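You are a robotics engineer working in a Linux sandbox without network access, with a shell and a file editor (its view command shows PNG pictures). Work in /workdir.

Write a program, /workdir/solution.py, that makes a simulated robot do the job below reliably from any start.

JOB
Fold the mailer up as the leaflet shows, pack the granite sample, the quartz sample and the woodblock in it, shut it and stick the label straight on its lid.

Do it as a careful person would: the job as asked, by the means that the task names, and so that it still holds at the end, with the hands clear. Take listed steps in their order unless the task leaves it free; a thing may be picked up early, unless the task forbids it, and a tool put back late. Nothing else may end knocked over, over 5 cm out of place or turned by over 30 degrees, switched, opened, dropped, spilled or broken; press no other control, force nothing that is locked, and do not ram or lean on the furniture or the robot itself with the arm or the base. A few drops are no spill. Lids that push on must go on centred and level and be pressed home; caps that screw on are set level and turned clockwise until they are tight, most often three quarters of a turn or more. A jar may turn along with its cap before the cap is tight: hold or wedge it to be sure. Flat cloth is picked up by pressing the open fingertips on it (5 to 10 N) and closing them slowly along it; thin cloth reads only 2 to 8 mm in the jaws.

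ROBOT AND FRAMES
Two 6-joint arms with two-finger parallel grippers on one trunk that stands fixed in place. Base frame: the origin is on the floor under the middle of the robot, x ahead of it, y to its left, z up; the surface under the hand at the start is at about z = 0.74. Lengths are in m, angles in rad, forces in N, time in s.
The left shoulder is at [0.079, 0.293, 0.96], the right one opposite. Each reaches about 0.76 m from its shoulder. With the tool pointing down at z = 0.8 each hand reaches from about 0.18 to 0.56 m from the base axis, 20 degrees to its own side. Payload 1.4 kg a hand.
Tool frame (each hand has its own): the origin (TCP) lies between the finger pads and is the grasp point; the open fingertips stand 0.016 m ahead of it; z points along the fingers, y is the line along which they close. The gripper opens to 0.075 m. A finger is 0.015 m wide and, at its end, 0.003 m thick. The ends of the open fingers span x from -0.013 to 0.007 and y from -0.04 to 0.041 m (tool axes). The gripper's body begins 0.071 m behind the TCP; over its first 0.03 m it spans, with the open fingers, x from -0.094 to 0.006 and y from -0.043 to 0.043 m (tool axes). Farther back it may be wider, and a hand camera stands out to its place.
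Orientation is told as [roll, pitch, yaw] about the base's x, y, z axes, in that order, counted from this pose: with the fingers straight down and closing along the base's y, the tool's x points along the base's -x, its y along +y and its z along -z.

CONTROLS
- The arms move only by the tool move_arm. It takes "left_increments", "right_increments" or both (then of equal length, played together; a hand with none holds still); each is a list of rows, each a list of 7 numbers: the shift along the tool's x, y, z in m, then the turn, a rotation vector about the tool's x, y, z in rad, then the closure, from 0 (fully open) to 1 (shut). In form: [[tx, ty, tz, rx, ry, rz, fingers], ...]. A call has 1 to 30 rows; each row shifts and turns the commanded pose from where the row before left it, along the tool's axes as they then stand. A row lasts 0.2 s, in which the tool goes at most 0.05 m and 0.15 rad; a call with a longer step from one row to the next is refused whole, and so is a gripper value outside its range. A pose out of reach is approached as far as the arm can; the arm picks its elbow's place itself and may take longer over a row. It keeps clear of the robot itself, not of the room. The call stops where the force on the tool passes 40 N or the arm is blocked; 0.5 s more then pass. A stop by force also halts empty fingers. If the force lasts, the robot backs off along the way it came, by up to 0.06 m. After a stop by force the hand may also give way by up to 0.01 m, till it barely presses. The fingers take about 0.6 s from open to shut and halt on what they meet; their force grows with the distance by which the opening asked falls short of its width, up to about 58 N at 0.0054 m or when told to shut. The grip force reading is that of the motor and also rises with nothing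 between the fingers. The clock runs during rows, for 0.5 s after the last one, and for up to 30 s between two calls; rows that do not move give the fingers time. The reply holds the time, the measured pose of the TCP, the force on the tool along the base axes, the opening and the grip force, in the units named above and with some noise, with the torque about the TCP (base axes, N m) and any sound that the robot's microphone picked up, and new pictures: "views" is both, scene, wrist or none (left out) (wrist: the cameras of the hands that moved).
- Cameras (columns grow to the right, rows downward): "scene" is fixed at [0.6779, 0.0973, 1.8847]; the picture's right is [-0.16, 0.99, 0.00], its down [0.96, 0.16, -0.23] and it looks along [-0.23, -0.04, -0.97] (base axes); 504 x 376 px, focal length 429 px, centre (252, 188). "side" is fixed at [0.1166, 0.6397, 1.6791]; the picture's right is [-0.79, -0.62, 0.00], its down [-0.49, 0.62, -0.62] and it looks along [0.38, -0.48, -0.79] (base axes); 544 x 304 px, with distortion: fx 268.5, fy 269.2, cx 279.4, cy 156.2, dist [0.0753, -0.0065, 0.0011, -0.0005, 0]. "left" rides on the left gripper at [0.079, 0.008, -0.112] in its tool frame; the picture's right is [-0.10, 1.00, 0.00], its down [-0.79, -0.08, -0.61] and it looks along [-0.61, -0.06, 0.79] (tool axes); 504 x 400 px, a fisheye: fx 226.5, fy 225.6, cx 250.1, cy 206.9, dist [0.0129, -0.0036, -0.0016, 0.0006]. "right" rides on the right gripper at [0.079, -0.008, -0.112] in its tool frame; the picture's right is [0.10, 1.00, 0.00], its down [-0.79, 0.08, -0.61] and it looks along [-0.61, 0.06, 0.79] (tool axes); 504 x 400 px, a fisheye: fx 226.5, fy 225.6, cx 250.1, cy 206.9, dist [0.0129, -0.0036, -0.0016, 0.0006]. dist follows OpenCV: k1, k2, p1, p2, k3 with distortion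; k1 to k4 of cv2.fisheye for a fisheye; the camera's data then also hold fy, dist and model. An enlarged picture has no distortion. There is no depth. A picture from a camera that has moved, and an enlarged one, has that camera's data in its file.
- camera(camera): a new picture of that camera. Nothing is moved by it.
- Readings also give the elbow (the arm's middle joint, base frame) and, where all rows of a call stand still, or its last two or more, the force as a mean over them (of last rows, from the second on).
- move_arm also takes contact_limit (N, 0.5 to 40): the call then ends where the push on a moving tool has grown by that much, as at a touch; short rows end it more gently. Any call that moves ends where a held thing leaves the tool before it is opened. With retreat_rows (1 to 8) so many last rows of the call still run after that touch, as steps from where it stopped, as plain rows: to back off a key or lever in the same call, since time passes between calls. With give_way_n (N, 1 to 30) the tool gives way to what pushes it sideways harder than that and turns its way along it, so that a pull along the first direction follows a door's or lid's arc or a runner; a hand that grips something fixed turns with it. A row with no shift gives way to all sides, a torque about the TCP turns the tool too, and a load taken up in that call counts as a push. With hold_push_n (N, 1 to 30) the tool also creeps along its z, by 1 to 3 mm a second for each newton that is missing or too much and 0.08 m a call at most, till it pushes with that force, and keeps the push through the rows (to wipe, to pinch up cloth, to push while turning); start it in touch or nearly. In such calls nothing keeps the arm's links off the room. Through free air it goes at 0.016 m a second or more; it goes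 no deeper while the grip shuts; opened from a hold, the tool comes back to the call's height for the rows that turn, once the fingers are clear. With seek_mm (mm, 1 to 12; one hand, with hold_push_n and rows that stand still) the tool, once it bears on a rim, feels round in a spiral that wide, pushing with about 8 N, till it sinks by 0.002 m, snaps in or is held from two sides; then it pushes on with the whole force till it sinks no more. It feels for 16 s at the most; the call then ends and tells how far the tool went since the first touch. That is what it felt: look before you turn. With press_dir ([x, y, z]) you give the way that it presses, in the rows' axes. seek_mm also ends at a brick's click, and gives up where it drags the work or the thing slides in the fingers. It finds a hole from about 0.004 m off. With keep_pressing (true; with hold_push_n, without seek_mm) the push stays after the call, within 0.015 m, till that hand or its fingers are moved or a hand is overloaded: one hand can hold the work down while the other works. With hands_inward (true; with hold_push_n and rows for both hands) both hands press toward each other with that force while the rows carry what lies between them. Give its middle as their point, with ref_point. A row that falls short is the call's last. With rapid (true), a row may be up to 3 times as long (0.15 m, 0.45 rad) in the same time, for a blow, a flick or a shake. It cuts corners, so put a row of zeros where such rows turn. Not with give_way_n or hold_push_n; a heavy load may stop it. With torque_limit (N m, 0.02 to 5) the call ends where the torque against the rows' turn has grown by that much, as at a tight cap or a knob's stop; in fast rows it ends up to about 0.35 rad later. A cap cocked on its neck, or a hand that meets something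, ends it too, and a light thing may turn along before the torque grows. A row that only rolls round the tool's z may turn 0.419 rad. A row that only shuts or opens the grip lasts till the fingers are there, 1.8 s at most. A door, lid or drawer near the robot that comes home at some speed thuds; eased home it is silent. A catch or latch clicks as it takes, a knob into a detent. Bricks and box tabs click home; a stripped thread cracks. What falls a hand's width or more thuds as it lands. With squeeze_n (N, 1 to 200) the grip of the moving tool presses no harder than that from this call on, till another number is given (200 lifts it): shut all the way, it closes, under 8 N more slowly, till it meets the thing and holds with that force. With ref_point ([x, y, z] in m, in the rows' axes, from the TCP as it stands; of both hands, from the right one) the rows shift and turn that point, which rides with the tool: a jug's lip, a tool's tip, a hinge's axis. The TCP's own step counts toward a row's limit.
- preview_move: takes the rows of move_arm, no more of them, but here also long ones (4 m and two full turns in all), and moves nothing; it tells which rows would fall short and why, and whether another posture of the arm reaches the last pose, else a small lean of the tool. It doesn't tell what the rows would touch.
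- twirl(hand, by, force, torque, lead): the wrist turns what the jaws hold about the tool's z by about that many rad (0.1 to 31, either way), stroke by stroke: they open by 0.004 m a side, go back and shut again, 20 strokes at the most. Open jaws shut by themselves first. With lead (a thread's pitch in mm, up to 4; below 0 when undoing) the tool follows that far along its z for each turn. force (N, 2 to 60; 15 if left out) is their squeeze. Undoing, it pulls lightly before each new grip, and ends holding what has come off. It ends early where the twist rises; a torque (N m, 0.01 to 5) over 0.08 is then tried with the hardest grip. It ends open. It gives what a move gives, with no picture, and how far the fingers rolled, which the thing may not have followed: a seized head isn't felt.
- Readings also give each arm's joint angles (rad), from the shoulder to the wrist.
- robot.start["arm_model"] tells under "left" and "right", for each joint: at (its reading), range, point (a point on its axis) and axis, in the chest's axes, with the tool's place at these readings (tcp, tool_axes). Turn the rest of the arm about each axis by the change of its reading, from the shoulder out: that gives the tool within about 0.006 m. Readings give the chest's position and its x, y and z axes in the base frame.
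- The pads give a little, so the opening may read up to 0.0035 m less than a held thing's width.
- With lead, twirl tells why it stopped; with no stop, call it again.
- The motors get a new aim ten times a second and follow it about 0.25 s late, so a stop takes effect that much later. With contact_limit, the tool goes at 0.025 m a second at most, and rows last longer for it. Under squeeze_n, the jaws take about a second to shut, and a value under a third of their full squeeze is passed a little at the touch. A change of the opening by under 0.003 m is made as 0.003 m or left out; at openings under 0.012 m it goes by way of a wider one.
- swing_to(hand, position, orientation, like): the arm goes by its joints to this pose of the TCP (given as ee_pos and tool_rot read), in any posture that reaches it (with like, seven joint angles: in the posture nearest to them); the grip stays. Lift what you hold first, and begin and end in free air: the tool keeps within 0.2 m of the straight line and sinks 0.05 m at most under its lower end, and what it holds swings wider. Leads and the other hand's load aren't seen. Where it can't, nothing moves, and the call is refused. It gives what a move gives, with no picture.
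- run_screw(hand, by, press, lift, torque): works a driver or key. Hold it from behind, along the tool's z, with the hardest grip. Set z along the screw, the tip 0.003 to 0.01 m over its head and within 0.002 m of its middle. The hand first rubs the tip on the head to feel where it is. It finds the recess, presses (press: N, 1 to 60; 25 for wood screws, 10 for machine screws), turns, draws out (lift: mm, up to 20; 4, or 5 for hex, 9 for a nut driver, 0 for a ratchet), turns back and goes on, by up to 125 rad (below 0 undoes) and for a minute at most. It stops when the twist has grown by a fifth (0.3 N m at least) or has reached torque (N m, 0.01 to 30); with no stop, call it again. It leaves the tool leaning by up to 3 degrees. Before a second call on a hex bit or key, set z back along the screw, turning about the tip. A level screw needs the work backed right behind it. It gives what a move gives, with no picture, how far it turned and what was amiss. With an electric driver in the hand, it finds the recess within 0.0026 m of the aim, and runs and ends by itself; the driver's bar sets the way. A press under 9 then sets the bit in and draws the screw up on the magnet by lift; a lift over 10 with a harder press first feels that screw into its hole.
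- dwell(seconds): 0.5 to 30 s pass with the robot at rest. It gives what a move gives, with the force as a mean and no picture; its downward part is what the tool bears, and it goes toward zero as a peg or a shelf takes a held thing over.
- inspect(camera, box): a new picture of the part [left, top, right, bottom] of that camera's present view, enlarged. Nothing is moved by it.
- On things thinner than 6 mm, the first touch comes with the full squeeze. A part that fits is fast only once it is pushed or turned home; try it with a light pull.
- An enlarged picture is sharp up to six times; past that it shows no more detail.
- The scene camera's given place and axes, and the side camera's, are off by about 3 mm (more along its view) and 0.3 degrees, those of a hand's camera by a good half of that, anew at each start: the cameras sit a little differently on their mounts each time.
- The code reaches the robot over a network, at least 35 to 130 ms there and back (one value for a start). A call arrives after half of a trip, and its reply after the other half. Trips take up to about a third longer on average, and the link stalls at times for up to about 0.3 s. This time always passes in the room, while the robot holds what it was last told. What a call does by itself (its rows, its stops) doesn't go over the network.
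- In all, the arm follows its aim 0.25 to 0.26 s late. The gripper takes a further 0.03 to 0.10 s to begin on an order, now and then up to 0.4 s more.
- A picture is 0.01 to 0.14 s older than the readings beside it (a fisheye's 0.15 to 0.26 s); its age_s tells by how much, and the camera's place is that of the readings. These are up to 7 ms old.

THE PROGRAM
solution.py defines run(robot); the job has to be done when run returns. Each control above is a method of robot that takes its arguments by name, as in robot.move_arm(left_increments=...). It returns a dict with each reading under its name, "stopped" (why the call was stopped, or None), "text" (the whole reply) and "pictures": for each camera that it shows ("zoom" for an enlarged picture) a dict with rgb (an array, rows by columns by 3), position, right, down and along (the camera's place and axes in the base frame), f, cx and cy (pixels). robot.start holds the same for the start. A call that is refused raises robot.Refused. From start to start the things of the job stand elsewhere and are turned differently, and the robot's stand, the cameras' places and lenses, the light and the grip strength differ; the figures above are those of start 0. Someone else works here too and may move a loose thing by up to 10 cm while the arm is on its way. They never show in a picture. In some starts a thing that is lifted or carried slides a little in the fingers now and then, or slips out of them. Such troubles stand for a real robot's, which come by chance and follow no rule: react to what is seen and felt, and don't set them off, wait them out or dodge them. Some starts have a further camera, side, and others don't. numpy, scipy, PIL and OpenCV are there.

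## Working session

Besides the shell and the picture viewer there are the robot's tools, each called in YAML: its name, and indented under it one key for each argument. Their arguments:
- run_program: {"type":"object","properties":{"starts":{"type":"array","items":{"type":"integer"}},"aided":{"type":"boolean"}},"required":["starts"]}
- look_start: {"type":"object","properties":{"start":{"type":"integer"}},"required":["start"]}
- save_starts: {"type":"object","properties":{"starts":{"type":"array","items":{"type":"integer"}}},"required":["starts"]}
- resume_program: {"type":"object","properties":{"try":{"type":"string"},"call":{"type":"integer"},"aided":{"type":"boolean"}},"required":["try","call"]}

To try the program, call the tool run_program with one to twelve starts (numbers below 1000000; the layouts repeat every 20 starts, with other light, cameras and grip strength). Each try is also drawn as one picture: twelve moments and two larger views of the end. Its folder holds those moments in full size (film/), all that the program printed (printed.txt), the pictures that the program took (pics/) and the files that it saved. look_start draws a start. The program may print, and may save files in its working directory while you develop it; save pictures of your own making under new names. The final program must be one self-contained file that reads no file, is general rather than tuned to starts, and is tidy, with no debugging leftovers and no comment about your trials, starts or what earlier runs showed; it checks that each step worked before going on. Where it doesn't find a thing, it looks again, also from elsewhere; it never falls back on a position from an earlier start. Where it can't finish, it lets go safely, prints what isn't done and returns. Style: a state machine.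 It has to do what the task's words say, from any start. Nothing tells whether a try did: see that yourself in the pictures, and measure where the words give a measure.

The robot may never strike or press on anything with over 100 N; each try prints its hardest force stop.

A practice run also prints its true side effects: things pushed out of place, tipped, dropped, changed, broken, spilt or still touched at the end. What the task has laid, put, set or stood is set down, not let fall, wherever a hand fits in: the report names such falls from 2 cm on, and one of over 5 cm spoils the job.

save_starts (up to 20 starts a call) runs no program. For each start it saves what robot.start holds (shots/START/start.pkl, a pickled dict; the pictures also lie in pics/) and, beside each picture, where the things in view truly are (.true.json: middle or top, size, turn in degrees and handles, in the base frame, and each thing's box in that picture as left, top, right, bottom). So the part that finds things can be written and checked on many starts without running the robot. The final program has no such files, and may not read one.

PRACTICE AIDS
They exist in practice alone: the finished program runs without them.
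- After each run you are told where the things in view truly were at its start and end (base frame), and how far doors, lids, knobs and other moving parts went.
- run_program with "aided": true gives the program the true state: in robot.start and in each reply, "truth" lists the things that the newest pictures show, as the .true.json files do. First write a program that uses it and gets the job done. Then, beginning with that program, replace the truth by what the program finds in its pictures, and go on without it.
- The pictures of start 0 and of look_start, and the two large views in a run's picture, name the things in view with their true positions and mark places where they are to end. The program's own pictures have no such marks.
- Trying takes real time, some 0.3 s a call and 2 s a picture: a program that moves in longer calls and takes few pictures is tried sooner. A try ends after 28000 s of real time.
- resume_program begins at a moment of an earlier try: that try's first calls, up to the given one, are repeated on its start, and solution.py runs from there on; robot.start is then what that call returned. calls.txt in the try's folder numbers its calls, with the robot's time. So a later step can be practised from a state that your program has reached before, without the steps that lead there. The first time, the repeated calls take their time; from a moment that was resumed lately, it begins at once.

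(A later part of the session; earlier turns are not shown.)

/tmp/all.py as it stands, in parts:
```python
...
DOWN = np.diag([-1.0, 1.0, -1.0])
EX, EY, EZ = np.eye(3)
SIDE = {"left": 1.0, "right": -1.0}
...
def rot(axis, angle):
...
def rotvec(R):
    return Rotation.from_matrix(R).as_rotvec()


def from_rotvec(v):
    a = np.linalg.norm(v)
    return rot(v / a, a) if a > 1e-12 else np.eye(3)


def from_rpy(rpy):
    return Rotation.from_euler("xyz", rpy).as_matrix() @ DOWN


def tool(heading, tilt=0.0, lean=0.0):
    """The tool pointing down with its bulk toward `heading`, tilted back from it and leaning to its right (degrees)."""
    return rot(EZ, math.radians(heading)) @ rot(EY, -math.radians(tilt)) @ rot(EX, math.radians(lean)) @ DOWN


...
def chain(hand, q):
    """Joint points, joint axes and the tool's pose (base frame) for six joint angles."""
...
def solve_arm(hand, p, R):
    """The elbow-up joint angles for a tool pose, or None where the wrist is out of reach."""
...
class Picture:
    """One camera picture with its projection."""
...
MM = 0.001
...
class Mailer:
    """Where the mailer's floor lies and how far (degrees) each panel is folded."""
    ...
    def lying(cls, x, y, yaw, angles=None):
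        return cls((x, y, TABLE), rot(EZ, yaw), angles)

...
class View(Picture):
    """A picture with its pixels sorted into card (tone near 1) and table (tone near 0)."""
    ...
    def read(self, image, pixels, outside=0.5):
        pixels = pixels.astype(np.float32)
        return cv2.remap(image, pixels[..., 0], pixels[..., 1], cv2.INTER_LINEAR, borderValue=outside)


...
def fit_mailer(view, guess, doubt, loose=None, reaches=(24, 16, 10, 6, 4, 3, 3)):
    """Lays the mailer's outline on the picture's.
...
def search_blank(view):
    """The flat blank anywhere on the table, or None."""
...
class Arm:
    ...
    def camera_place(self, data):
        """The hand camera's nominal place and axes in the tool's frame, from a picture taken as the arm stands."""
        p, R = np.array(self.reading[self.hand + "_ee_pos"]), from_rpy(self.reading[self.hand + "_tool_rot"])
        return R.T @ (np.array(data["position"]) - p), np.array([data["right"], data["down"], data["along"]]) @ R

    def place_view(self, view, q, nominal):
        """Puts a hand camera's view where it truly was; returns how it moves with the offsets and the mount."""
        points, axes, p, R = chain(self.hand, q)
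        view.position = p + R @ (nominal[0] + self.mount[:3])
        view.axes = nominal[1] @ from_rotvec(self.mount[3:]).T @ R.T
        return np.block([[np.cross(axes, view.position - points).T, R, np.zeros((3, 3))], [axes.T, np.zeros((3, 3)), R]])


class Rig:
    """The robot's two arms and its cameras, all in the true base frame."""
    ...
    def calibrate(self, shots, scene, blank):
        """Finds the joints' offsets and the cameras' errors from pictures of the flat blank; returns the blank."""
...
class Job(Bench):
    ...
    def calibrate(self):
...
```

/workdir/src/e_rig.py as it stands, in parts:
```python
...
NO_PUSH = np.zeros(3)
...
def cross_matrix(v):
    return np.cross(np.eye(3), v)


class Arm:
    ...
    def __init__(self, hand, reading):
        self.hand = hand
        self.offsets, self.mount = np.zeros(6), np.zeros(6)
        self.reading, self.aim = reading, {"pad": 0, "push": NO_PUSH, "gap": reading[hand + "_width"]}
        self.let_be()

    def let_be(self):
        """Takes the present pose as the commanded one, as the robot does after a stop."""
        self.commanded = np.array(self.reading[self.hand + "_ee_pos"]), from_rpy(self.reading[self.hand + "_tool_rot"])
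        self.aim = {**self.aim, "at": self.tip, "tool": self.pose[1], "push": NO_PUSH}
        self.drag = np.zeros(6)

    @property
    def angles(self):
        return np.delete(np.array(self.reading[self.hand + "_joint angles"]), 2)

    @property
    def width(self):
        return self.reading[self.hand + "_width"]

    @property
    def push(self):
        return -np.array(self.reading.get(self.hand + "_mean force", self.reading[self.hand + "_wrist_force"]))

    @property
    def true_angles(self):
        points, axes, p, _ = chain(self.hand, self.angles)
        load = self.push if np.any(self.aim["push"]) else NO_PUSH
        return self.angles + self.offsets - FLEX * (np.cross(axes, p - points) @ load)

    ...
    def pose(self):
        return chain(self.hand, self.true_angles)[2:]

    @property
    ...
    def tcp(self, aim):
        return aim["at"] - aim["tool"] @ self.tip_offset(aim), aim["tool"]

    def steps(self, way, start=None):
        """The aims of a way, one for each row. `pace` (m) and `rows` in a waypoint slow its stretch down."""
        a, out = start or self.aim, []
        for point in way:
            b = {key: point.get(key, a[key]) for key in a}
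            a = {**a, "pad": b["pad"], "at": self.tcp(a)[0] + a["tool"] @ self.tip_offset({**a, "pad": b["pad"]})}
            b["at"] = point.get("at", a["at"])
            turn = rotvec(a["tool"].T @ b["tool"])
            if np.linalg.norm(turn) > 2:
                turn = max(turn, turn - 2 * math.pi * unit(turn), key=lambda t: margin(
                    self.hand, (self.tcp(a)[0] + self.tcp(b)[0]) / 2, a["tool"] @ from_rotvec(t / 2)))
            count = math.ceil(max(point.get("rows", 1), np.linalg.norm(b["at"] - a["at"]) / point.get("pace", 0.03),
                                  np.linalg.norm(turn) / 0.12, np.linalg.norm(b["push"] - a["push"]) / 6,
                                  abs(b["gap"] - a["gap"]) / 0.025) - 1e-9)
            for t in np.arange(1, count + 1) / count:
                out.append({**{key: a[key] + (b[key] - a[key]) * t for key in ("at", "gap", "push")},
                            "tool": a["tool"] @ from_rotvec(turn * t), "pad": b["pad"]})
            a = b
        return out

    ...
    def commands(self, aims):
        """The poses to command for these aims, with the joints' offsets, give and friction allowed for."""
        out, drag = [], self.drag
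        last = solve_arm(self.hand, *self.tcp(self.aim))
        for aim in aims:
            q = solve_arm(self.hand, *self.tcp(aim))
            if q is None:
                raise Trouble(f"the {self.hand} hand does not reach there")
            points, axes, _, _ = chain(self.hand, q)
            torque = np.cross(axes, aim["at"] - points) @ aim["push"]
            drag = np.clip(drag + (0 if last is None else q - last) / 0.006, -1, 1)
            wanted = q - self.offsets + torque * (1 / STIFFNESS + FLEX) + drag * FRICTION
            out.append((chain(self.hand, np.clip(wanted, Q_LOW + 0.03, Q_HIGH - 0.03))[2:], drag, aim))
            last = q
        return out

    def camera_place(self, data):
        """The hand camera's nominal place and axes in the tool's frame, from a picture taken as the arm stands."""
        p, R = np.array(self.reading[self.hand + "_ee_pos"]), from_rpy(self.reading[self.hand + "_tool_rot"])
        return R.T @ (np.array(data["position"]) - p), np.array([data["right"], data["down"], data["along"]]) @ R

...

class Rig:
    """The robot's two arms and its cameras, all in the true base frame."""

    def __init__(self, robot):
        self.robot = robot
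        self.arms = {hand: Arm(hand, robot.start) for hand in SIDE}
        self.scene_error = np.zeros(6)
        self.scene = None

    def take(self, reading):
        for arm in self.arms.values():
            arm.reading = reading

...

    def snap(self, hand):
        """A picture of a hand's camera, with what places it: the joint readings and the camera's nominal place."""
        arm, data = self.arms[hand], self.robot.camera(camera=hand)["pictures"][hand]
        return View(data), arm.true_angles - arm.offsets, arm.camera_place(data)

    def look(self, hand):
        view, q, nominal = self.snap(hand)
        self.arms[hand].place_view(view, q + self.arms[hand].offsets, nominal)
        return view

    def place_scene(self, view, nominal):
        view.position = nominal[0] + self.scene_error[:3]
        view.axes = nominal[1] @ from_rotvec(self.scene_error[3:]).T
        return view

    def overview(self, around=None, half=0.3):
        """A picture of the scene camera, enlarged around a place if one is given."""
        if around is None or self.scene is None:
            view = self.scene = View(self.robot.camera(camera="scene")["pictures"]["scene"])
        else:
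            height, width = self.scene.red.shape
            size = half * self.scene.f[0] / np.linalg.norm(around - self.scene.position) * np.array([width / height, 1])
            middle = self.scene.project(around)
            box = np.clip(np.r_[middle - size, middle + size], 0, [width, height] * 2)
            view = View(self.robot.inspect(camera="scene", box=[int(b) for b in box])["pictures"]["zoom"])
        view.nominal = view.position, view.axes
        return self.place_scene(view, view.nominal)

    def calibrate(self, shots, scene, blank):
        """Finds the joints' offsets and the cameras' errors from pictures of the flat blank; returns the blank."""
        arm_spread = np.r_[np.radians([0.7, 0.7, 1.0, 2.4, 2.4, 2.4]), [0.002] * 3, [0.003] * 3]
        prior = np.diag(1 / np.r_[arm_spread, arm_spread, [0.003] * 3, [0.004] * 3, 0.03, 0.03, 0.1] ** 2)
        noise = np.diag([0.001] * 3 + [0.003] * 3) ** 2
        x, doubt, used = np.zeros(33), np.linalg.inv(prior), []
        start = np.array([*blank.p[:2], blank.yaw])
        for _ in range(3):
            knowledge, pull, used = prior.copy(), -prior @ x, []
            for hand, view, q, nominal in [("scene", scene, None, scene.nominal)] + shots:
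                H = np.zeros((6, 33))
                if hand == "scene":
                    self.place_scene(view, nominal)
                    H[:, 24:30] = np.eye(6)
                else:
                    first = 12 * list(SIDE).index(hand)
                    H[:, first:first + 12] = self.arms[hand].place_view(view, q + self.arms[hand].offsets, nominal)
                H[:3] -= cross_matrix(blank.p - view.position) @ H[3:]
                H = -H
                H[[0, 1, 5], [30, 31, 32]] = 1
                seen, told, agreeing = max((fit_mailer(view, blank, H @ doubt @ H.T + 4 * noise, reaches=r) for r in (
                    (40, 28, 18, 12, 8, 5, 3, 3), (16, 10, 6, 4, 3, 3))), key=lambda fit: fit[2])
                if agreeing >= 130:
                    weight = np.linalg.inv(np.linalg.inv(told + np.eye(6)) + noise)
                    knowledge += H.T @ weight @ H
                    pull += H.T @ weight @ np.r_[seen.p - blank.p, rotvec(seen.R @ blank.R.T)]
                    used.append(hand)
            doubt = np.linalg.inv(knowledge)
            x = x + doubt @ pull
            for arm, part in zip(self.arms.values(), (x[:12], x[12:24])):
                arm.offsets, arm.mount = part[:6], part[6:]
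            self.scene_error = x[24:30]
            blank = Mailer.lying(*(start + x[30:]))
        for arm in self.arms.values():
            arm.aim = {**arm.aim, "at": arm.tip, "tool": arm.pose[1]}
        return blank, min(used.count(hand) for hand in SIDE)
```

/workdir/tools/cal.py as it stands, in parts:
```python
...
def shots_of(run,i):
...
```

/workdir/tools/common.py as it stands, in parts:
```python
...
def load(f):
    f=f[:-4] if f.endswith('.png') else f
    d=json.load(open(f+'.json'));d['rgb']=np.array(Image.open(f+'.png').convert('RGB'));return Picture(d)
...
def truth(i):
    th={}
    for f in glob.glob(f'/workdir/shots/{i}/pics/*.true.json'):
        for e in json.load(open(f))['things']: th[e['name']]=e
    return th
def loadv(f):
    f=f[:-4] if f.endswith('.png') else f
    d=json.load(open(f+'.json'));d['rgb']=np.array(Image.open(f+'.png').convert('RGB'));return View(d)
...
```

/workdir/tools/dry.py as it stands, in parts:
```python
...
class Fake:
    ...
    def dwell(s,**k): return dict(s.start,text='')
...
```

```bash
cd /workdir; cat > /tmp/gather.py <<'E'
__name__='x';exec(open('/workdir/tools/cal.py').read())
D={}
def measure(rig,b2,shots):
    out=[]
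    for h,v,q,nom in shots:
        a=rig.arms[h];a.place_view(v,q+a.offsets,nom)
        m,told,n=max((fit_mailer(v,b2,np.diag([.015]*3+[.05]*3)**2,reaches=r) for r in ((40,28,18,12,8,5,3,3),(16,10,6,4,3,3))),key=lambda f:f[2])
        if n>130: out.append(dict(h=h,q=q,nom=nom,cp=m.R.T@(v.position-m.p),ca=v.axes@m.R,n=n,told=told))
    return out
for i in (1,18,17,2):
    rig,sc,z,shots=shots_of('016',i);b=search_blank(sc);b2,used=rig.calibrate(shots,z,b);D['016',i]=measure(rig,b2,shots)
for i in (2,3,17):
    st=pickle.load(open(f'shots/{i}/start.pkl','rb'))
    class R: start=st
    rig=Rig(R);tr=[t for t in pickle.load(open(f'runs/015_start{i}/trace.pkl','rb')) if 'pic' in t]
    fs=[f for f in sorted(glob.glob(f'runs/015_start{i}/pics/*.png'))[4:] if f.endswith(('left.png','right.png'))];shots=[]
    print(len(tr),len(fs),st['chest position'],np.round(st['chest axes'],4).tolist())
    for t,f in zip(tr,fs):
        if t['tag']=='press': continue
        h=t['hand'];v=loadv(f);nom=rig.arms[h].camera_place(st['pictures'][h]);q=np.delete(t['r'][h+'_joint angles'],2)
        Rt=v.axes.T@nom[1];p=v.position-Rt@nom[0];pp,RR=chain(h,q)[2:]
        if len(shots)%5==0: print(h,((p-pp)*1000).round(1),np.degrees(rotvec(Rt@RR.T)).round(2))
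        shots.append((h,v,q,nom))
    sc=View(st['pictures']['scene']);sc.nominal=sc.position,sc.axes;t=truth(i)['mailer']
    b2,used=rig.calibrate(shots,sc,Mailer.lying(*t['centre'][:2],math.radians(t['yaw'])));D['015',i]=measure(rig,b2,shots)
    print(i,'cal err',(b2.p-t['centre'])[:2]*1000,math.degrees(b2.yaw)-t['yaw'],used)
pickle.dump(D,open('/workdir/view/caldata.pkl','wb'))
E
python3 /tmp/gather.py; python3 - <<'E'
import pickle,numpy as np
for i in (1,18,17,2,21%20):
    st=pickle.load(open(f'/workdir/shots/{i}/start.pkl','rb'));print(i,st['chest position'],st['chest axes'],st['arm_model']['left']['joints'][0] if 'joints' in st['arm_model']['left'] else list(st['arm_model']['left'])[:3])
E
```

```text
44 44 [0.0, 0.0001, 0.96] [[1.0, 0.0, 0.0], [0.0, 1.0, 0.0], [0.0, 0.0, 1.0]]
left [ 0.8  0.2 -0.8] [-0.05  0.05 -0.01]
left [-0.2 -0.4 -0.2] [-0.02  0.05 -0.08]
left [ 0.4 -1.  -0.3] [-0.1  -0.03 -0.1 ]
right [-0.   0.1 -0.2] [ 0.   -0.04 -0.1 ]
right [ 0.2 -0.6 -0.5] [-0.13  0.02 -0.05]
right [-0.8 -1.1 -0.4] [-0.11  0.01 -0.  ]
2 cal err [4.69  1.881] 0.3596111841346641 14
44 44 [0.0, 0.0001, 0.9599] [[1.0, 0.0, 0.0], [0.0, 1.0, 0.0], [0.0, 0.0, 1.0]]
left [-0.1 -0.2 -0.4] [-0.08  0.03  0.03]
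left [ 0.  -2.1  1.3] [-0.12 -0.13  0.05]
left [ 0.3 -0.1  0.3] [ 0.05 -0.08  0.09]
right [-0.5  1.5  0.6] [-0.08  0.07 -0.02]
right [-1.1  0.1  0.1] [-0.03  0.11  0.09]
right [-0.   0.  -0.3] [-0.12  0.16 -0.06]
3 cal err [-7.195   7.2385] 0.5514615838883401 13
44 44 [-0.0001, 0.0001, 0.96] [[1.0, 0.0004, 0.0], [-0.0004, 1.0, 0.0], [0.0, 0.0, 1.0]]
left [-0.3 -0.   0.9] [-0.02 -0.13 -0.09]
left [-0.3 -0.9  0.3] [ 0.07  0.02 -0.09]
left [-0.5 -1.5 -0.4] [ 0.11  0.08 -0.07]
right [-0.1  0.8  0.6] [ 0.01 -0.16 -0.04]
right [-0.  -0.9  0. ] [ 0.08 -0.   -0.08]
right [-0.1 -0.1  0.5] [-0.03 -0.07 -0.12]
17 cal err [ 2.0018 -6.0091] -0.7943791291071562 14
1 [-0.0001, -0.0001, 0.96] [[1.0, 0.0004, 0.0], [-0.0004, 1.0, 0.0], [0.0, 0.0, 1.0]] ['at', 'range', 'point']
18 [0.0, -0.0001, 0.9599] [[1.0, 0.0004, 0.0], [-0.0004, 1.0, 0.0], [0.0, 0.0, 1.0]] ['at', 'range', 'point']
17 [-0.0001, 0.0001, 0.96] [[1.0, 0.0004, 0.0], [-0.0004, 1.0, 0.0], [0.0, 0.0, 1.0]] ['at', 'range', 'point']
2 [0.0, 0.0001, 0.96] [[1.0, 0.0, 0.0], [0.0, 1.0, 0.0], [0.0, 0.0, 1.0]] ['at', 'range', 'point']
1 [-0.0001, -0.0001, 0.96] [[1.0, 0.0004, 0.0], [-0.0004, 1.0, 0.0], [0.0, 0.0, 1.0]] ['at', 'range', 'point']
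```

```bash
cd /workdir; cat > /tmp/fit.py <<'E'
exec(open('/workdir/tools/common.py').read())
from scipy.optimize import least_squares
D=pickle.load(open('/workdir/view/caldata.pkl','rb'))
def true_blank(i):
    t=truth(i);m=t['mailer'];P=[];Q=[]
    for s,k in (('left',-1),('right',1)):
        for n,uv in (('front ear',(99.8,-91.5)),('back ear',(99.8,91.5)),('outer wall',(103.3,0)),('wall top',(166.3,0)),('inner wall',(173.2,0))):
            e=t.get('mailer %s %s'%(s,n))
            if e: P.append((k*uv[0],uv[1]));Q.append(e['pivot'][:2])
    P=np.array(P)*MM;Q=np.array(Q)
    r=least_squares(lambda x:(P@rot(EZ,x[2])[:2,:2].T+x[:2]-Q).ravel(),[*m['centre'][:2],math.radians(m['yaw'])])
    return Mailer.lying(*r.x)
def model(x,d):
    P,A,p,R=chain(d['h'],d['q']+x[:6]);cp=p+R@(d['nom'][0]+x[6:9]);ca=d['nom'][1]@from_rotvec(x[9:12]).T@R.T
    s=np.array([0.06,0.3*SIDE[d['h']],0.96]);B=from_rotvec(x[15:18])
    return s+x[12:15]+B@(cp-s),ca@B.T
if __name__=='__main__':
  for i in (1,2,3,17,18):
    T=true_blank(i);print('start',i)
    for h in SIDE:
        data=[d for k in D if k[1]==i for d in D[k] if d['h']==h]
        for name,sb,sr in (('none',1e-5,1e-5),('shift',0.02,1e-5),('both',0.02,0.02)):
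            sp=np.r_[np.radians([2,2,2,3,3,3]),[0.002]*3,[0.003]*3,[sb]*3,[sr]*3]
            def res(x,pr=True):
                o=[]
                for d in data:
                    cp,ca=model(x,d);o+=[*(cp-(T.p+T.R@d['cp']))/0.001,*rotvec(ca.T@(d['ca']@T.R.T))/0.003]
                return np.r_[o,x/sp] if pr else np.array(o).reshape(-1,6)
            r=least_squares(res,np.zeros(18),x_scale=sp,loss='soft_l1',f_scale=2);e=res(r.x,False)
            print('  ',h[0],len(data),name,'cost %.0f rms %.1f %.1f max %.1f'%(r.cost,np.sqrt((e[:,:3]**2).mean()),np.sqrt((e[:,3:]**2).mean()),np.abs(e).max()),np.degrees(r.x[:6]).round(1),(r.x[6:9]*1000).round(1),(r.x[12:15]*1000).round(1),np.degrees(r.x[15:]).round(1))
E
python3 /tmp/fit.py
```

```text
start 1
   l 6 none cost 45 rms 2.5 0.7 max 7.2 [ 1.1 -2.7  4.2 -5.9  0.8  0.8] [-2.3 -1.4 -3.2] [-0. -0.  0.] [-0.  0. -0.]
   l 6 shift cost 6 rms 0.3 0.6 max 1.2 [ 0.4 -0.5  0.9 -4.8  0.7  0.3] [-2.1 -0.2  0.8] [-14.8  -0.    2.6] [-0.  0. -0.]
   l 6 both cost 6 rms 0.3 0.5 max 0.9 [ 0.3 -0.8  1.  -4.9  0.9  0.2] [-2.  -0.3  1. ] [-14.7  -0.3   3. ] [-0.   0.3 -0.1]
   r 6 none cost 156 rms 4.3 5.9 max 17.5 [ 0.9 -2.6  5.2 -6.1  0.5  6.2] [ 4.3  2.2 -2.8] [-0. -0. -0.] [ 0. -0.  0.]
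   r 6 shift cost 111 rms 2.8 5.0 max 16.1 [-0.8 -0.6  1.1 -4.4  0.1  4.5] [-0.2  0.3 -3. ] [-20.8   1.1  -4.4] [-0. -0. -0.]
   r 6 both cost 110 rms 2.7 5.0 max 16.4 [-0.6  0.2  1.2 -4.4 -0.2  4.6] [-0.4  0.2 -3.2] [-20.7   0.9  -4.5] [ 0.4 -0.7 -0.2]
start 2
   l 20 none cost 33 rms 0.8 0.7 max 2.5 [-0.4 -0.7  1.4 -1.4 -0.9  0.9] [1.4 1.3 1.2] [-0.  0.  0.] [ 0. -0.  0.]
   l 20 shift cost 26 rms 0.6 0.7 max 1.9 [-0.4 -0.2  0.6 -1.1 -0.9  1. ] [1.  1.2 1.7] [-3.   1.7  0.4] [ 0. -0.  0.]
   l 20 both cost 19 rms 0.5 0.6 max 1.9 [-0.3 -0.1  0.6 -1.1 -1.3  1.1] [1.1 1.4 1.4] [-3.1  1.6  0.4] [ 0.4 -0.3  0.1]
   r 20 none cost 107 rms 1.6 1.3 max 5.9 [ 0.9 -0.5  1.3 -2.7  0.4 -1.8] [ 3.3  1.1 -1.7] [-0.  0.  0.] [-0. -0.  0.]
   r 20 shift cost 38 rms 0.6 1.0 max 2.4 [ 0.   0.5 -0.2 -2.3  0.4 -2.7] [ 2.1  0.4 -0.8] [-10.1   2.3   1.2] [-0. -0.  0.]
   r 20 both cost 30 rms 0.6 0.8 max 2.1 [ 0.   0.3 -0.2 -2.4 -0.2 -2.5] [ 2.1  0.2 -0.8] [-10.    2.2   2.3] [-0.6 -0.2  0. ]
start 3
   l 14 none cost 244 rms 3.9 4.8 max 24.6 [ 0.3  1.9 -3.   4.9  3.4 -3.2] [-5.1  0.5  0.3] [ 0. -0. -0.] [ 0. -0. -0.]
   l 14 shift cost 179 rms 3.4 4.6 max 23.6 [ 0.8  0.8 -0.8  3.9  3.4 -2.6] [ 1.   0.  -0.2] [12.7 -1.3  1.2] [ 0. -0. -0.]
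   l 14 both cost 171 rms 3.4 4.6 max 23.5 [ 0.7  1.5 -0.9  3.9  2.9 -2.5] [ 0.6  0.  -0.4] [12.2 -0.7  1.2] [ 0.2 -0.8 -0.2]
   r 14 none cost 19 rms 0.6 0.7 max 2.0 [-0.   0.3 -0.1  0.4  1.   1.7] [-0.4 -1.6 -2.3] [ 0. -0.  0.] [-0. -0. -0.]
   r 14 shift cost 17 rms 0.5 0.7 max 2.1 [0.2 0.2 0.3 0.1 1.  1.9] [-0.1 -1.4 -2.1] [ 2.  -1.   1.1] [-0. -0.  0.]
   r 14 both cost 13 rms 0.5 0.6 max 1.6 [0.1 0.4 0.3 0.1 0.4 2. ] [-0.2 -1.6 -2.1] [ 1.7 -0.9  1.2] [-0.4 -0.5  0. ]
start 17
   l 20 none cost 60 rms 1.2 0.8 max 2.9 [-0.7 -1.2  2.6 -3.  -2.2  0.3] [ 0.6 -0.2 -1.9] [-0.  0.  0.] [ 0. -0.  0.]
   l 20 shift cost 32 rms 0.6 0.8 max 2.6 [-0.8 -0.   0.9 -2.6 -2.2  0.2] [-0.1 -0.3 -0.9] [-6.   2.5  2.2] [ 0. -0.  0.]
   l 20 both cost 27 rms 0.6 0.7 max 2.1 [-0.6  0.   1.  -2.7 -2.6  0.2] [-0.2 -0.2 -0.9] [-6.   2.6  2.6] [ 0.3 -0.3  0.2]
   r 20 none cost 28 rms 0.8 0.5 max 2.3 [ 0.5  0.3 -0.4  0.6  2.4 -0.1] [-2.5 -1.  -0. ] [0. 0. 0.] [-0. -0.  0.]
   r 20 shift cost 20 rms 0.6 0.6 max 1.9 [ 0.6  0.   0.5 -0.   2.4  0. ] [-2.1 -0.9 -0.2] [2.7 1.3 1.5] [-0. -0.  0.]
   r 20 both cost 16 rms 0.5 0.5 max 1.6 [ 0.5  0.1  0.5 -0.1  1.9  0.2] [-2.2 -1.  -0.4] [2.7 1.  2.1] [-0.4 -0.3  0.1]
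start 18
   l 6 none cost 50 rms 2.4 0.8 max 4.3 [-1.1 -2.7  4.1 -5.5 -2.8  1.6] [ 0.4 -1.8 -6.5] [-0. -0.  0.] [ 0. -0.  0.]
   l 6 shift cost 8 rms 0.3 0.8 max 1.7 [-1.2 -0.4  0.8 -4.5 -2.8  1.4] [ 0.7 -1.1 -1.6] [-15.    0.4   3.7] [ 0. -0.  0.]
   l 6 both cost 6 rms 0.3 0.6 max 1.5 [-0.8  0.1  0.7 -4.5 -3.1  1.6] [ 0.6 -0.9 -1.9] [-15.4   1.1   2.8] [ 0.3 -0.6  0.3]
   r 6 none cost 62 rms 2.7 2.2 max 8.3 [-0.7  2.1 -3.2  4.8  1.8 -1.6] [-0.1  0.1 -1. ] [0. 0. 0.] [-0. -0. -0.]
   r 6 shift cost 36 rms 1.5 1.7 max 4.1 [ 0.6  1.4 -0.9  3.2  1.8 -0.3] [ 2.3  0.8 -0.2] [13.  -3.7  6.6] [-0. -0.  0.]
   r 6 both cost 32 rms 1.3 1.6 max 4.7 [ 0.5  1.9 -0.7  2.5  0.7 -0.2] [ 2.   0.3 -0.4] [12.3 -4.6 11. ] [-0.7 -0.9  0.1]
```

```bash
cd /workdir; cat > /tmp/s.py <<'E'
__name__='x';exec(open('/tmp/fit.py').read())
for i,h in ((1,'right'),(3,'left'),(18,'right'),(2,'right')):
    T=true_blank(i);data=[d for k in D if k[1]==i for d in D[k] if d['h']==h]
    sp=np.r_[np.radians([2,2,2,3,3,3]),[0.002]*3,[0.003]*3,[.02]*3,[1e-5]*3]
    def res(x,pr=True):
        o=[]
        for d in data:
            cp,ca=model(x,d);o+=[*(cp-(T.p+T.R@d['cp']))/0.001,*rotvec(ca.T@(d['ca']@T.R.T))/0.003]
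        return np.r_[o,x/sp] if pr else np.array(o).reshape(-1,6)
    r=least_squares(res,np.zeros(18),x_scale=sp,loss='cauchy',f_scale=2);e=res(r.x,False)
    print(i,h,np.degrees(r.x[:6]).round(1),(r.x[12:15]*1000).round(1))
    for d,k in zip(data,e):
        if np.abs(k).max()>2 or d['q'][2]<1.05: print('   ',np.degrees(d['q']).round(0),d['n'],k.round(1))
E
python3 /tmp/s.py; python3 -c "
import json
for f in ('025','028','030'): print(json.load(open('/workdir/runs/016_start1/pics/%s_right.json'%f)).get('age_s'))"
```

```text
1 right [-0.3  0.2  1.5 -5.4  0.1  5.1] [-18.8  -1.    3.2]
    [ 50.  61.  50.  52. 122.  31.] 266 [ 0.8  2.1  0.4 -0.7 -0.4 -0.4]
    [ 42.  73.  30.  78.  69. -14.] 334 [ -1.9  -1.7  -9.6 -12.4  16.8   0.7]
    [ 39.  47.  76.  40.  65. -52.] 360 [ 5.4  5.8  3.4  6.  -3.4 -0.1]
3 left [ 0.8  0.6 -0.4  3.7  3.4 -2.7] [13.4 -2.3  1.6]
    [33. 71. 35. 65. 75. 25.] 377 [ 11.8  -8.   16.2 -17.2 -23.8   0.6]
    [ 28.  53.  61.  74. 104.  35.] 270 [-0.2  3.   0.3  1.8  1.8 -0.1]
    [31. 67. 43. 58. 88. 17.] 243 [ 1.4 -1.6  0.1 -0.8 -0.5 -1.1]
    [ 48.  37.  93.  19.  91. -11.] 331 [-0.4 -0.9  0.5 -2.1 -0.2  1.9]
    [ 22.  60.  47.  71.  70. -41.] 358 [-0.3  0.8  0.1 -0.8  0.5 -0.1]
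    [27. 56. 56. 61. 97. 45.] 265 [-0.   0.8 -1.   0.8 -0.6 -1.3]
    [ 34.  68.  35.  74. 100.   8.] 303 [ 3.3 -2.3  0.6  0.1  0.3 -1.2]
    [31. 58. 62. 34. 85. 24.] 286 [-1.9  2.  -3.   1.8  4.2  1. ]
    [33. 61. 58. 50. 92. 13.] 272 [ 0.2 -0.  -0.7 -0.7 -0.5 -0.2]
    [33. 61. 58. 52. 92. 13.] 327 [-0.2  0.5  0.3 -0.3  0.4  0. ]
18 right [ 0.5  1.3 -0.7  3.2  1.8 -0.5] [12.3 -2.6  6.3]
    [ 50.  62.  49.  52. 122.  31.] 283 [ 0.5 -1.4 -1.  -0.3 -0.9 -0.4]
    [ 42.  70.  35.  76.  69. -14.] 329 [ 1.3  1.6  1.8  3.7 -3.9  1.3]
    [ 40.  47.  75.  40.  66. -51.] 427 [-2.3 -1.8 -4.3 -2.6  2.9 -0.5]
2 right [ 0.   0.5 -0.3 -2.3  0.4 -2.7] [-10.1   2.3   1.2]
    [ 42.  70.  35.  75.  69. -14.] 318 [-0.1 -0.7  0.1  0.7  0.1  0.1]
    [37. 69. 40. 43. 73.  3.] 297 [ 0.7  0.3  0.4  1.4 -0.2 -1.6]
    [ 44.  54.  60.  77.  77. -34.] 278 [-0.1  0.2  0.5 -0.8  2.2  2.2]
    [ 46.  60.  44.  64. 102.  63.] 375 [ 0.6  0.   1.   1.5 -0.9 -0.1]
    [ 34.  39.  88.  61.  78. -36.] 249 [ 0.5 -0.8 -0.7 -1.   2.4  0.5]
    [ 32.  60.  54.  63. 105.  11.] 291 [ 0.6 -1.2 -0.6 -1.   0.8 -0.4]
0.2
0.185
0.205
```

```bash
cd /workdir; cat > /tmp/s.py <<'E'
__name__='x';exec(open('/tmp/fit.py').read())
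X=[]
for i in (1,2,3,17,18):
  for h in SIDE:
    T=true_blank(i);data=[d for k in D if k[1]==i for d in D[k] if d['h']==h and d['q'][2]>0.7]
    sp=np.r_[np.radians([1,1,1,3,3,3]),[0.002]*3,[0.003]*3,[.02]*3,[1e-5]*3]
    def res(x):
        o=[]
        for d in data:
            cp,ca=model(x,d);o+=[*(cp-(T.p+T.R@d['cp']))/0.001,*rotvec(ca.T@(d['ca']@T.R.T))/0.003]
        return np.r_[o,x/sp]
    r=least_squares(res,np.zeros(18),x_scale=sp,loss='cauchy',f_scale=2);X.append((i,h,r.x))
print(np.degrees(np.std([x[:6] for _,_,x in X],0)))
def errs(at,tilt):
    E=[]
    for i,h,x in X:
        p=np.array(at)*(1,SIDE[h],1);q=solve_arm(h,p,tool(0,tilt));E.append((chain(h,q+x[:6])[2]+x[12:15]-p)*1000)
    return np.array(E)
for at in ((0.3,0.3,0.8),(0.4,0.3,0.8),(0.4,0.2,0.8),(0.35,0.15,0.8),(0.3,0.3,0.95),(0.4,0.3,0.9)):
    for tilt in (0,25): print(at,tilt,np.sqrt((errs(at,tilt)**2).mean(0)).round(1))
print(errs((0.35,0.25,0.85),0).round(1))
E
python3 /tmp/s.py
```

```text
[0.5949 0.3723 0.5347 2.682  1.8308 2.147 ]
(0.3, 0.3, 0.8) 0 [1.7 2.9 2.1]
(0.3, 0.3, 0.8) 25 [1.9 2.9 3.9]
(0.4, 0.3, 0.8) 0 [1.6 2.5 2.1]
(0.4, 0.3, 0.8) 25 [1.9 2.5 4.1]
(0.4, 0.2, 0.8) 0 [1.2 4.1 2. ]
(0.4, 0.2, 0.8) 25 [1.6 4.6 3.9]
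(0.35, 0.15, 0.8) 0 [1.5 5.9 1.9]
(0.35, 0.15, 0.8) 25 [2.4 6.8 3.5]
(0.3, 0.3, 0.95) 0 [0.9 2.9 2. ]
(0.3, 0.3, 0.95) 25 [1.  2.9 3.9]
(0.4, 0.3, 0.9) 0 [1.1 2.5 2. ]
(0.4, 0.3, 0.9) 25 [1.2 2.5 4. ]
[[ 0.6 -2.7 -1. ]
 [-1.6 -1.7 -3.6]
 [-1.7  0.4 -1.3]
 [-0.   0.7 -2. ]
 [ 0.   7.2  2.8]
 [-0.7 -2.  -0.8]
 [-1.  -0.3 -1.9]
 [ 0.2 -3.3 -0.4]
 [-0.4 -4.3  0.9]
 [-2.3 -5.1  2.2]]
```

```bash
cd /workdir; python3 - <<'E'
s=open('src/e_rig.py').read()
s=s.replace('''        self.offsets, self.mount = np.zeros(6), np.zeros(6)
        self.reading, self.aim = reading, {"pad": 0, "push": NO_PUSH, "gap": reading[hand + "_width"]}
        self.let_be()

    def let_be(self):
        """Takes the present pose as the commanded one, as the robot does after a stop."""
        self.commanded = np.array(self.reading[self.hand + "_ee_pos"]), from_rpy(self.reading[self.hand + "_tool_rot"])
''','''        self.home = solve_arm(hand, np.array([0.38, 0.3 * SIDE[hand], 0.85]), DOWN)
        self.set_errors(np.zeros(15))
        self.reading, self.aim = reading, {"pad": 0, "push": NO_PUSH, "gap": reading[hand + "_width"]}
        self.let_be()
        (p, R), camera = self.commanded, Picture(reading["pictures"][hand])
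        self.camera = R.T @ (camera.position - p), camera.axes @ R

    def set_errors(self, errors):
        """The joints' offsets, the camera's shift and turn on its mount, and the tool's shift at the home pose."""
        self.offsets, self.mount = errors[:6], errors[6:12]
        self.shift = errors[12:] + chain(self.hand, self.home)[2] - chain(self.hand, self.home + self.offsets)[2]

    def let_be(self):
        """Takes the present pose as the commanded one, as the robot does after a stop."""
        self.commanded = self.read_pose
''')
s=s.replace('''    @property
    def angles(self):
        return np.delete(np.array(self.reading[self.hand + "_joint angles"]), 2)
''','''    @property
    def read_pose(self):
        return np.array(self.reading[self.hand + "_ee_pos"]), from_rpy(self.reading[self.hand + "_tool_rot"])

    @property
    def angles(self):
        """The joint readings; the tool's pose tells them more steadily, except near a straight elbow."""
        read, q = np.delete(np.array(self.reading[self.hand + "_joint angles"]), 2), solve_arm(self.hand, *self.read_pose)
        return q if q is not None and np.abs(q - read).max() < 0.03 else read
''')
s=s.replace('''        return chain(self.hand, self.true_angles)[2:]
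''','''        _, _, p, R = chain(self.hand, self.true_angles)
        return p + self.shift, R
''')
s=s.replace('''    def steps(self, way, start=None):''','''    def joints(self, aim):
        p, R = self.tcp(aim)
        return solve_arm(self.hand, p - self.shift, R)

    def steps(self, way, start=None):''')
s=s.replace('''            count = math.ceil(max(point.get("rows", 1), np.linalg.norm(b["at"] - a["at"]) / point.get("pace", 0.03),
                                  np.linalg.norm(turn) / 0.12, np.linalg.norm(b["push"] - a["push"]) / 6,
                                  abs(b["gap"] - a["gap"]) / 0.025) - 1e-9)
''','''            first, last = self.joints(a), self.joints(b)
            count = math.ceil(max(point.get("rows", 1), np.linalg.norm(b["at"] - a["at"]) / point.get("pace", 0.03),
                                  np.linalg.norm(turn) / 0.12, np.linalg.norm(b["push"] - a["push"]) / 6,
                                  0 if first is None or last is None else np.abs(last - first).max() / 0.14,
                                  abs(b["gap"] - a["gap"]) / 0.025) - 1e-9)
''')
s=s.replace("last = solve_arm(self.hand, *self.tcp(self.aim))","last = self.joints(self.aim)").replace("            q = solve_arm(self.hand, *self.tcp(aim))\n","            q = self.joints(aim)\n")
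s=s.replace('''np.cross(axes, aim["at"] - points) @ aim["push"]''','''np.cross(axes, aim["at"] - self.shift - points) @ aim["push"]''')
a=s.index('    def camera_place(');b=s.index('class Rig')
s=s[:a]+'''    def place_view(self, view, q):
        """Puts a hand camera's view where it truly was at these joint readings; returns how the errors move it."""
        points, axes, p, R = chain(self.hand, q + self.offsets)
        place = p + R @ (self.camera[0] + self.mount[:3])
        view.position, view.axes = place + self.shift, self.camera[1] @ from_rotvec(self.mount[3:]).T @ R.T
        home_points, home_axes, home, _ = chain(self.hand, self.home + self.offsets)
        moves = np.cross(axes, place - points) - np.cross(home_axes, home - home_points)
        return np.block([[moves.T, R, np.zeros((3, 3)), np.eye(3)], [axes.T, np.zeros((3, 3)), R, np.zeros((3, 3))]])


'''+s[b:]
a=s.index('    def snap(');b=s.index('    def place_scene')
s=s[:a]+'''    def snap(self, hand):
        """A picture of a hand's camera, taken with the arm at rest, and the joint readings that place it."""
        arm = self.arms[hand]
        for _ in range(3):
            (p, R), view = arm.read_pose, View(self.robot.camera(camera=hand)["pictures"][hand])
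            if np.linalg.norm(p + R @ arm.camera[0] - view.position) < 0.0008:
                break
            self.take(self.robot.dwell(seconds=0.6))
        return view, arm.true_angles - arm.offsets

    def look(self, hand):
        view, q = self.snap(hand)
        self.arms[hand].place_view(view, q)
        return view

'''+s[b:]
s=s.replace('''    def place_scene(self, view, nominal):
        view.position = nominal[0] + self.scene_error[:3]
        view.axes = nominal[1] @ from_rotvec(self.scene_error[3:]).T''','''    def place_scene(self, view):
        view.position = view.nominal[0] + self.scene_error[:3]
        view.axes = view.nominal[1] @ from_rotvec(self.scene_error[3:]).T''').replace("self.place_scene(view, view.nominal)","self.place_scene(view)")
a=s.index('    def calibrate(')
s=s[:a]+'''    def calibrate(self, shots, scene, blank):
        """Finds the arms' and the cameras' errors from pictures of the flat blank.

        Returns the blank and how many pictures the worse of the two hands has added."""
        arm_spread = np.r_[np.radians([0.7, 0.6, 0.7, 2.8, 2.2, 2.4]), [0.0016] * 3, [0.003] * 3, [0.003] * 3]
        prior = np.diag(1 / np.r_[arm_spread, arm_spread, [0.003] * 3, [0.004] * 3, 0.03, 0.03, 0.1] ** 2)
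        noise = np.diag([0.0008] * 3 + [0.003] * 3) ** 2
        x, doubt, used = np.zeros(39), np.linalg.inv(prior), []
        start = np.array([*blank.p[:2], blank.yaw])
        for searches in ([(40, 28, 18, 12, 8, 5, 3), (16, 10, 6, 4, 3)], [(24, 14, 8, 5, 3), (8, 5, 3)], [(6, 4, 3, 3)]):
            knowledge, pull, used = prior.copy(), -prior @ x, []
            for hand, view, q in [("scene", scene, None)] + shots:
                H = np.zeros((6, 39))
                if hand == "scene":
                    self.place_scene(view)
                    H[:, 30:36] = np.eye(6)
                else:
                    first = 15 * list(SIDE).index(hand)
                    H[:, first:first + 15] = self.arms[hand].place_view(view, q)
                H[:3] -= cross_matrix(blank.p - view.position) @ H[3:]
                H = -H
                H[[0, 1, 5], [36, 37, 38]] = 1
                spread = H @ doubt @ H.T + noise
                seen, told, agreeing = max((fit_mailer(view, blank, 4 * spread, reaches=r) for r in searches),
                                           key=lambda fit: fit[2])
                miss = np.r_[seen.p - blank.p, rotvec(seen.R @ blank.R.T)]
                blur = np.linalg.inv(told + np.eye(6))
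                if agreeing >= 130:
                    weight = np.linalg.inv(blur + noise) / (1 + miss @ np.linalg.solve(blur + spread, miss) / 20)
                    knowledge += H.T @ weight @ H
                    pull += H.T @ weight @ miss
                    used.append(hand)
            doubt = np.linalg.inv(knowledge)
            x = x + doubt @ pull
            for arm, errors in zip(self.arms.values(), (x[:15], x[15:30])):
                arm.set_errors(errors)
            self.scene_error = x[30:36]
            blank = Mailer.lying(*(start + x[36:]))
        for arm in self.arms.values():
            arm.aim = {**arm.aim, "at": arm.tip, "tool": arm.pose[1]}
        return blank, min(used.count(hand) for hand in SIDE)
'''
open('src/e_rig.py','w').write(s)
E
cat > tools/cal.py <<'E'
exec(open('/workdir/tools/common.py').read())
from scipy.optimize import least_squares
import time
def true_blank(t):
    m=t['mailer'];P=[];Q=[]
    for s,k in (('left',-1),('right',1)):
        for n,uv in (('front ear',(99.8,-91.5)),('back ear',(99.8,91.5)),('outer wall',(103.3,0)),('wall top',(166.3,0)),('inner wall',(173.2,0))):
            e=t.get('mailer %s %s'%(s,n))
            if e: P.append((k*uv[0],uv[1]));Q.append(e['pivot'][:2])
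    P=np.array(P)*MM;Q=np.array(Q)
    r=least_squares(lambda x:(P@rot(EZ,x[2])[:2,:2].T+x[:2]-Q).ravel(),[*m['centre'][:2],math.radians(m['yaw'])])
    return Mailer.lying(*r.x)
def shots_of(run,i):
    st=pickle.load(open(f'/workdir/shots/{i}/start.pkl','rb'))
    class R: start=st
    rig=Rig(R);fs=sorted(glob.glob(f'/workdir/runs/{run}_start{i}/pics/*.png'))[4:]
    sc=loadv(fs[0]);z=loadv(fs[1]);z.nominal=z.position,z.axes;shots=[]
    for f in fs[2:14]:
        h=f[:-4].split('_')[-1];v=loadv(f);nom=rig.arms[h].camera
        Rt=v.axes.T@nom[1];p=v.position-Rt@nom[0];shots.append((h,v,solve_arm(h,p,Rt)))
    return rig,sc,z,shots
if __name__=='__main__':
  for i in map(int,sys.argv[2:]):
    rig,sc,z,shots=shots_of(sys.argv[1],i);T=true_blank(truth(i));t0=time.time()
    b2,used=rig.calibrate(shots,z,search_blank(sc));print(i,'cal err',(b2.p-T.p)[:2]*1000,'%.2f'%math.degrees(b2.yaw-T.yaw),used,'%.1fs'%(time.time()-t0))
    for h,a in rig.arms.items(): print('  ',h,np.degrees(a.offsets).round(1),(a.mount*1000).round(1),(a.shift*1000).round(1))
    E=[]
    for h,v,q in shots:
        rig.arms[h].place_view(v,q);m,_,n=fit_mailer(v,b2,np.diag([.01]*3+[.03]*3)**2);E.append(np.linalg.norm(m.p-b2.p)*1000)
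    print('  ',np.round(E,1))
E
python3 tools/cal.py 016 1 18 17 2
```

```text
1 cal err [-0.4302  1.1595] 0.18 4 4.5s
   left [ 0.2 -0.3  0.5 -4.7  0.8  0.2] [-1.7 -0.1  0.7 -0.6  1.  -0. ] [-17.1  -0.5   2.3]
   right [-0.1  0.6 -0.4 -3.9  0.1  5. ] [ 0.9 -0.1 -0.1 -2.1  1.   0.4] [-19.7  -4.9   0.3]
   [ 0.4  0.4  0.8  1.   0.3  0.5  0.7  1.  22.2 11.9  0.8  1.2]
18 cal err [-0.6068  3.0626] -0.22 6 5.4s
   left [-1.  -0.4  0.7 -4.4 -2.8  1.4] [ 0.7 -1.2 -2.4  0.6 -0.7  0.5] [-14.8   5.2   2.5]
   right [ 0.6  1.  -0.5  3.4  1.9 -0. ] [ 1.5  0.8 -1.3 -1.1  3.2 -0.5] [12.5  0.1  3.3]
   [0.9 0.9 1.7 0.6 1.1 1.  1.5 1.4 6.8 8.7 1.2 1. ]
17 cal err [-0.4842  0.8028] -0.20 6 5.3s
   left [-0.7  0.2  0.7 -2.4 -2.2  0.1] [ 0.2 -0.9 -0.4  0.6  1.9  0.5] [-5.7  5.1  2.8]
   right [ 0.1  0.1  0.4  0.1  2.3 -0.2] [-1.7  0.  -0.7 -1.7  0.3 -0.1] [1.1 4.1 1.1]
   [0.7 1.  0.5 1.  1.1 0.9 0.6 0.8 0.6 1.  1.5 0.6]
2 cal err [ 1.3749 -0.0179] 0.05 6 5.4s
   left [-0.8 -0.   0.6 -1.2 -0.9  0.6] [ 0.7  1.   0.2 -0.4 -1.  -0.4] [-3.  -0.3 -0.1]
   right [-0.1  0.5 -0.1 -2.4  0.4 -2.8] [ 1.4  0.2 -0.2 -2.6  0.3 -0.4] [-8.9  2.7  2.2]
   [1.  0.8 1.  0.9 1.4 0.8 0.6 1.  0.3 0.6 0.8 1.2]
```

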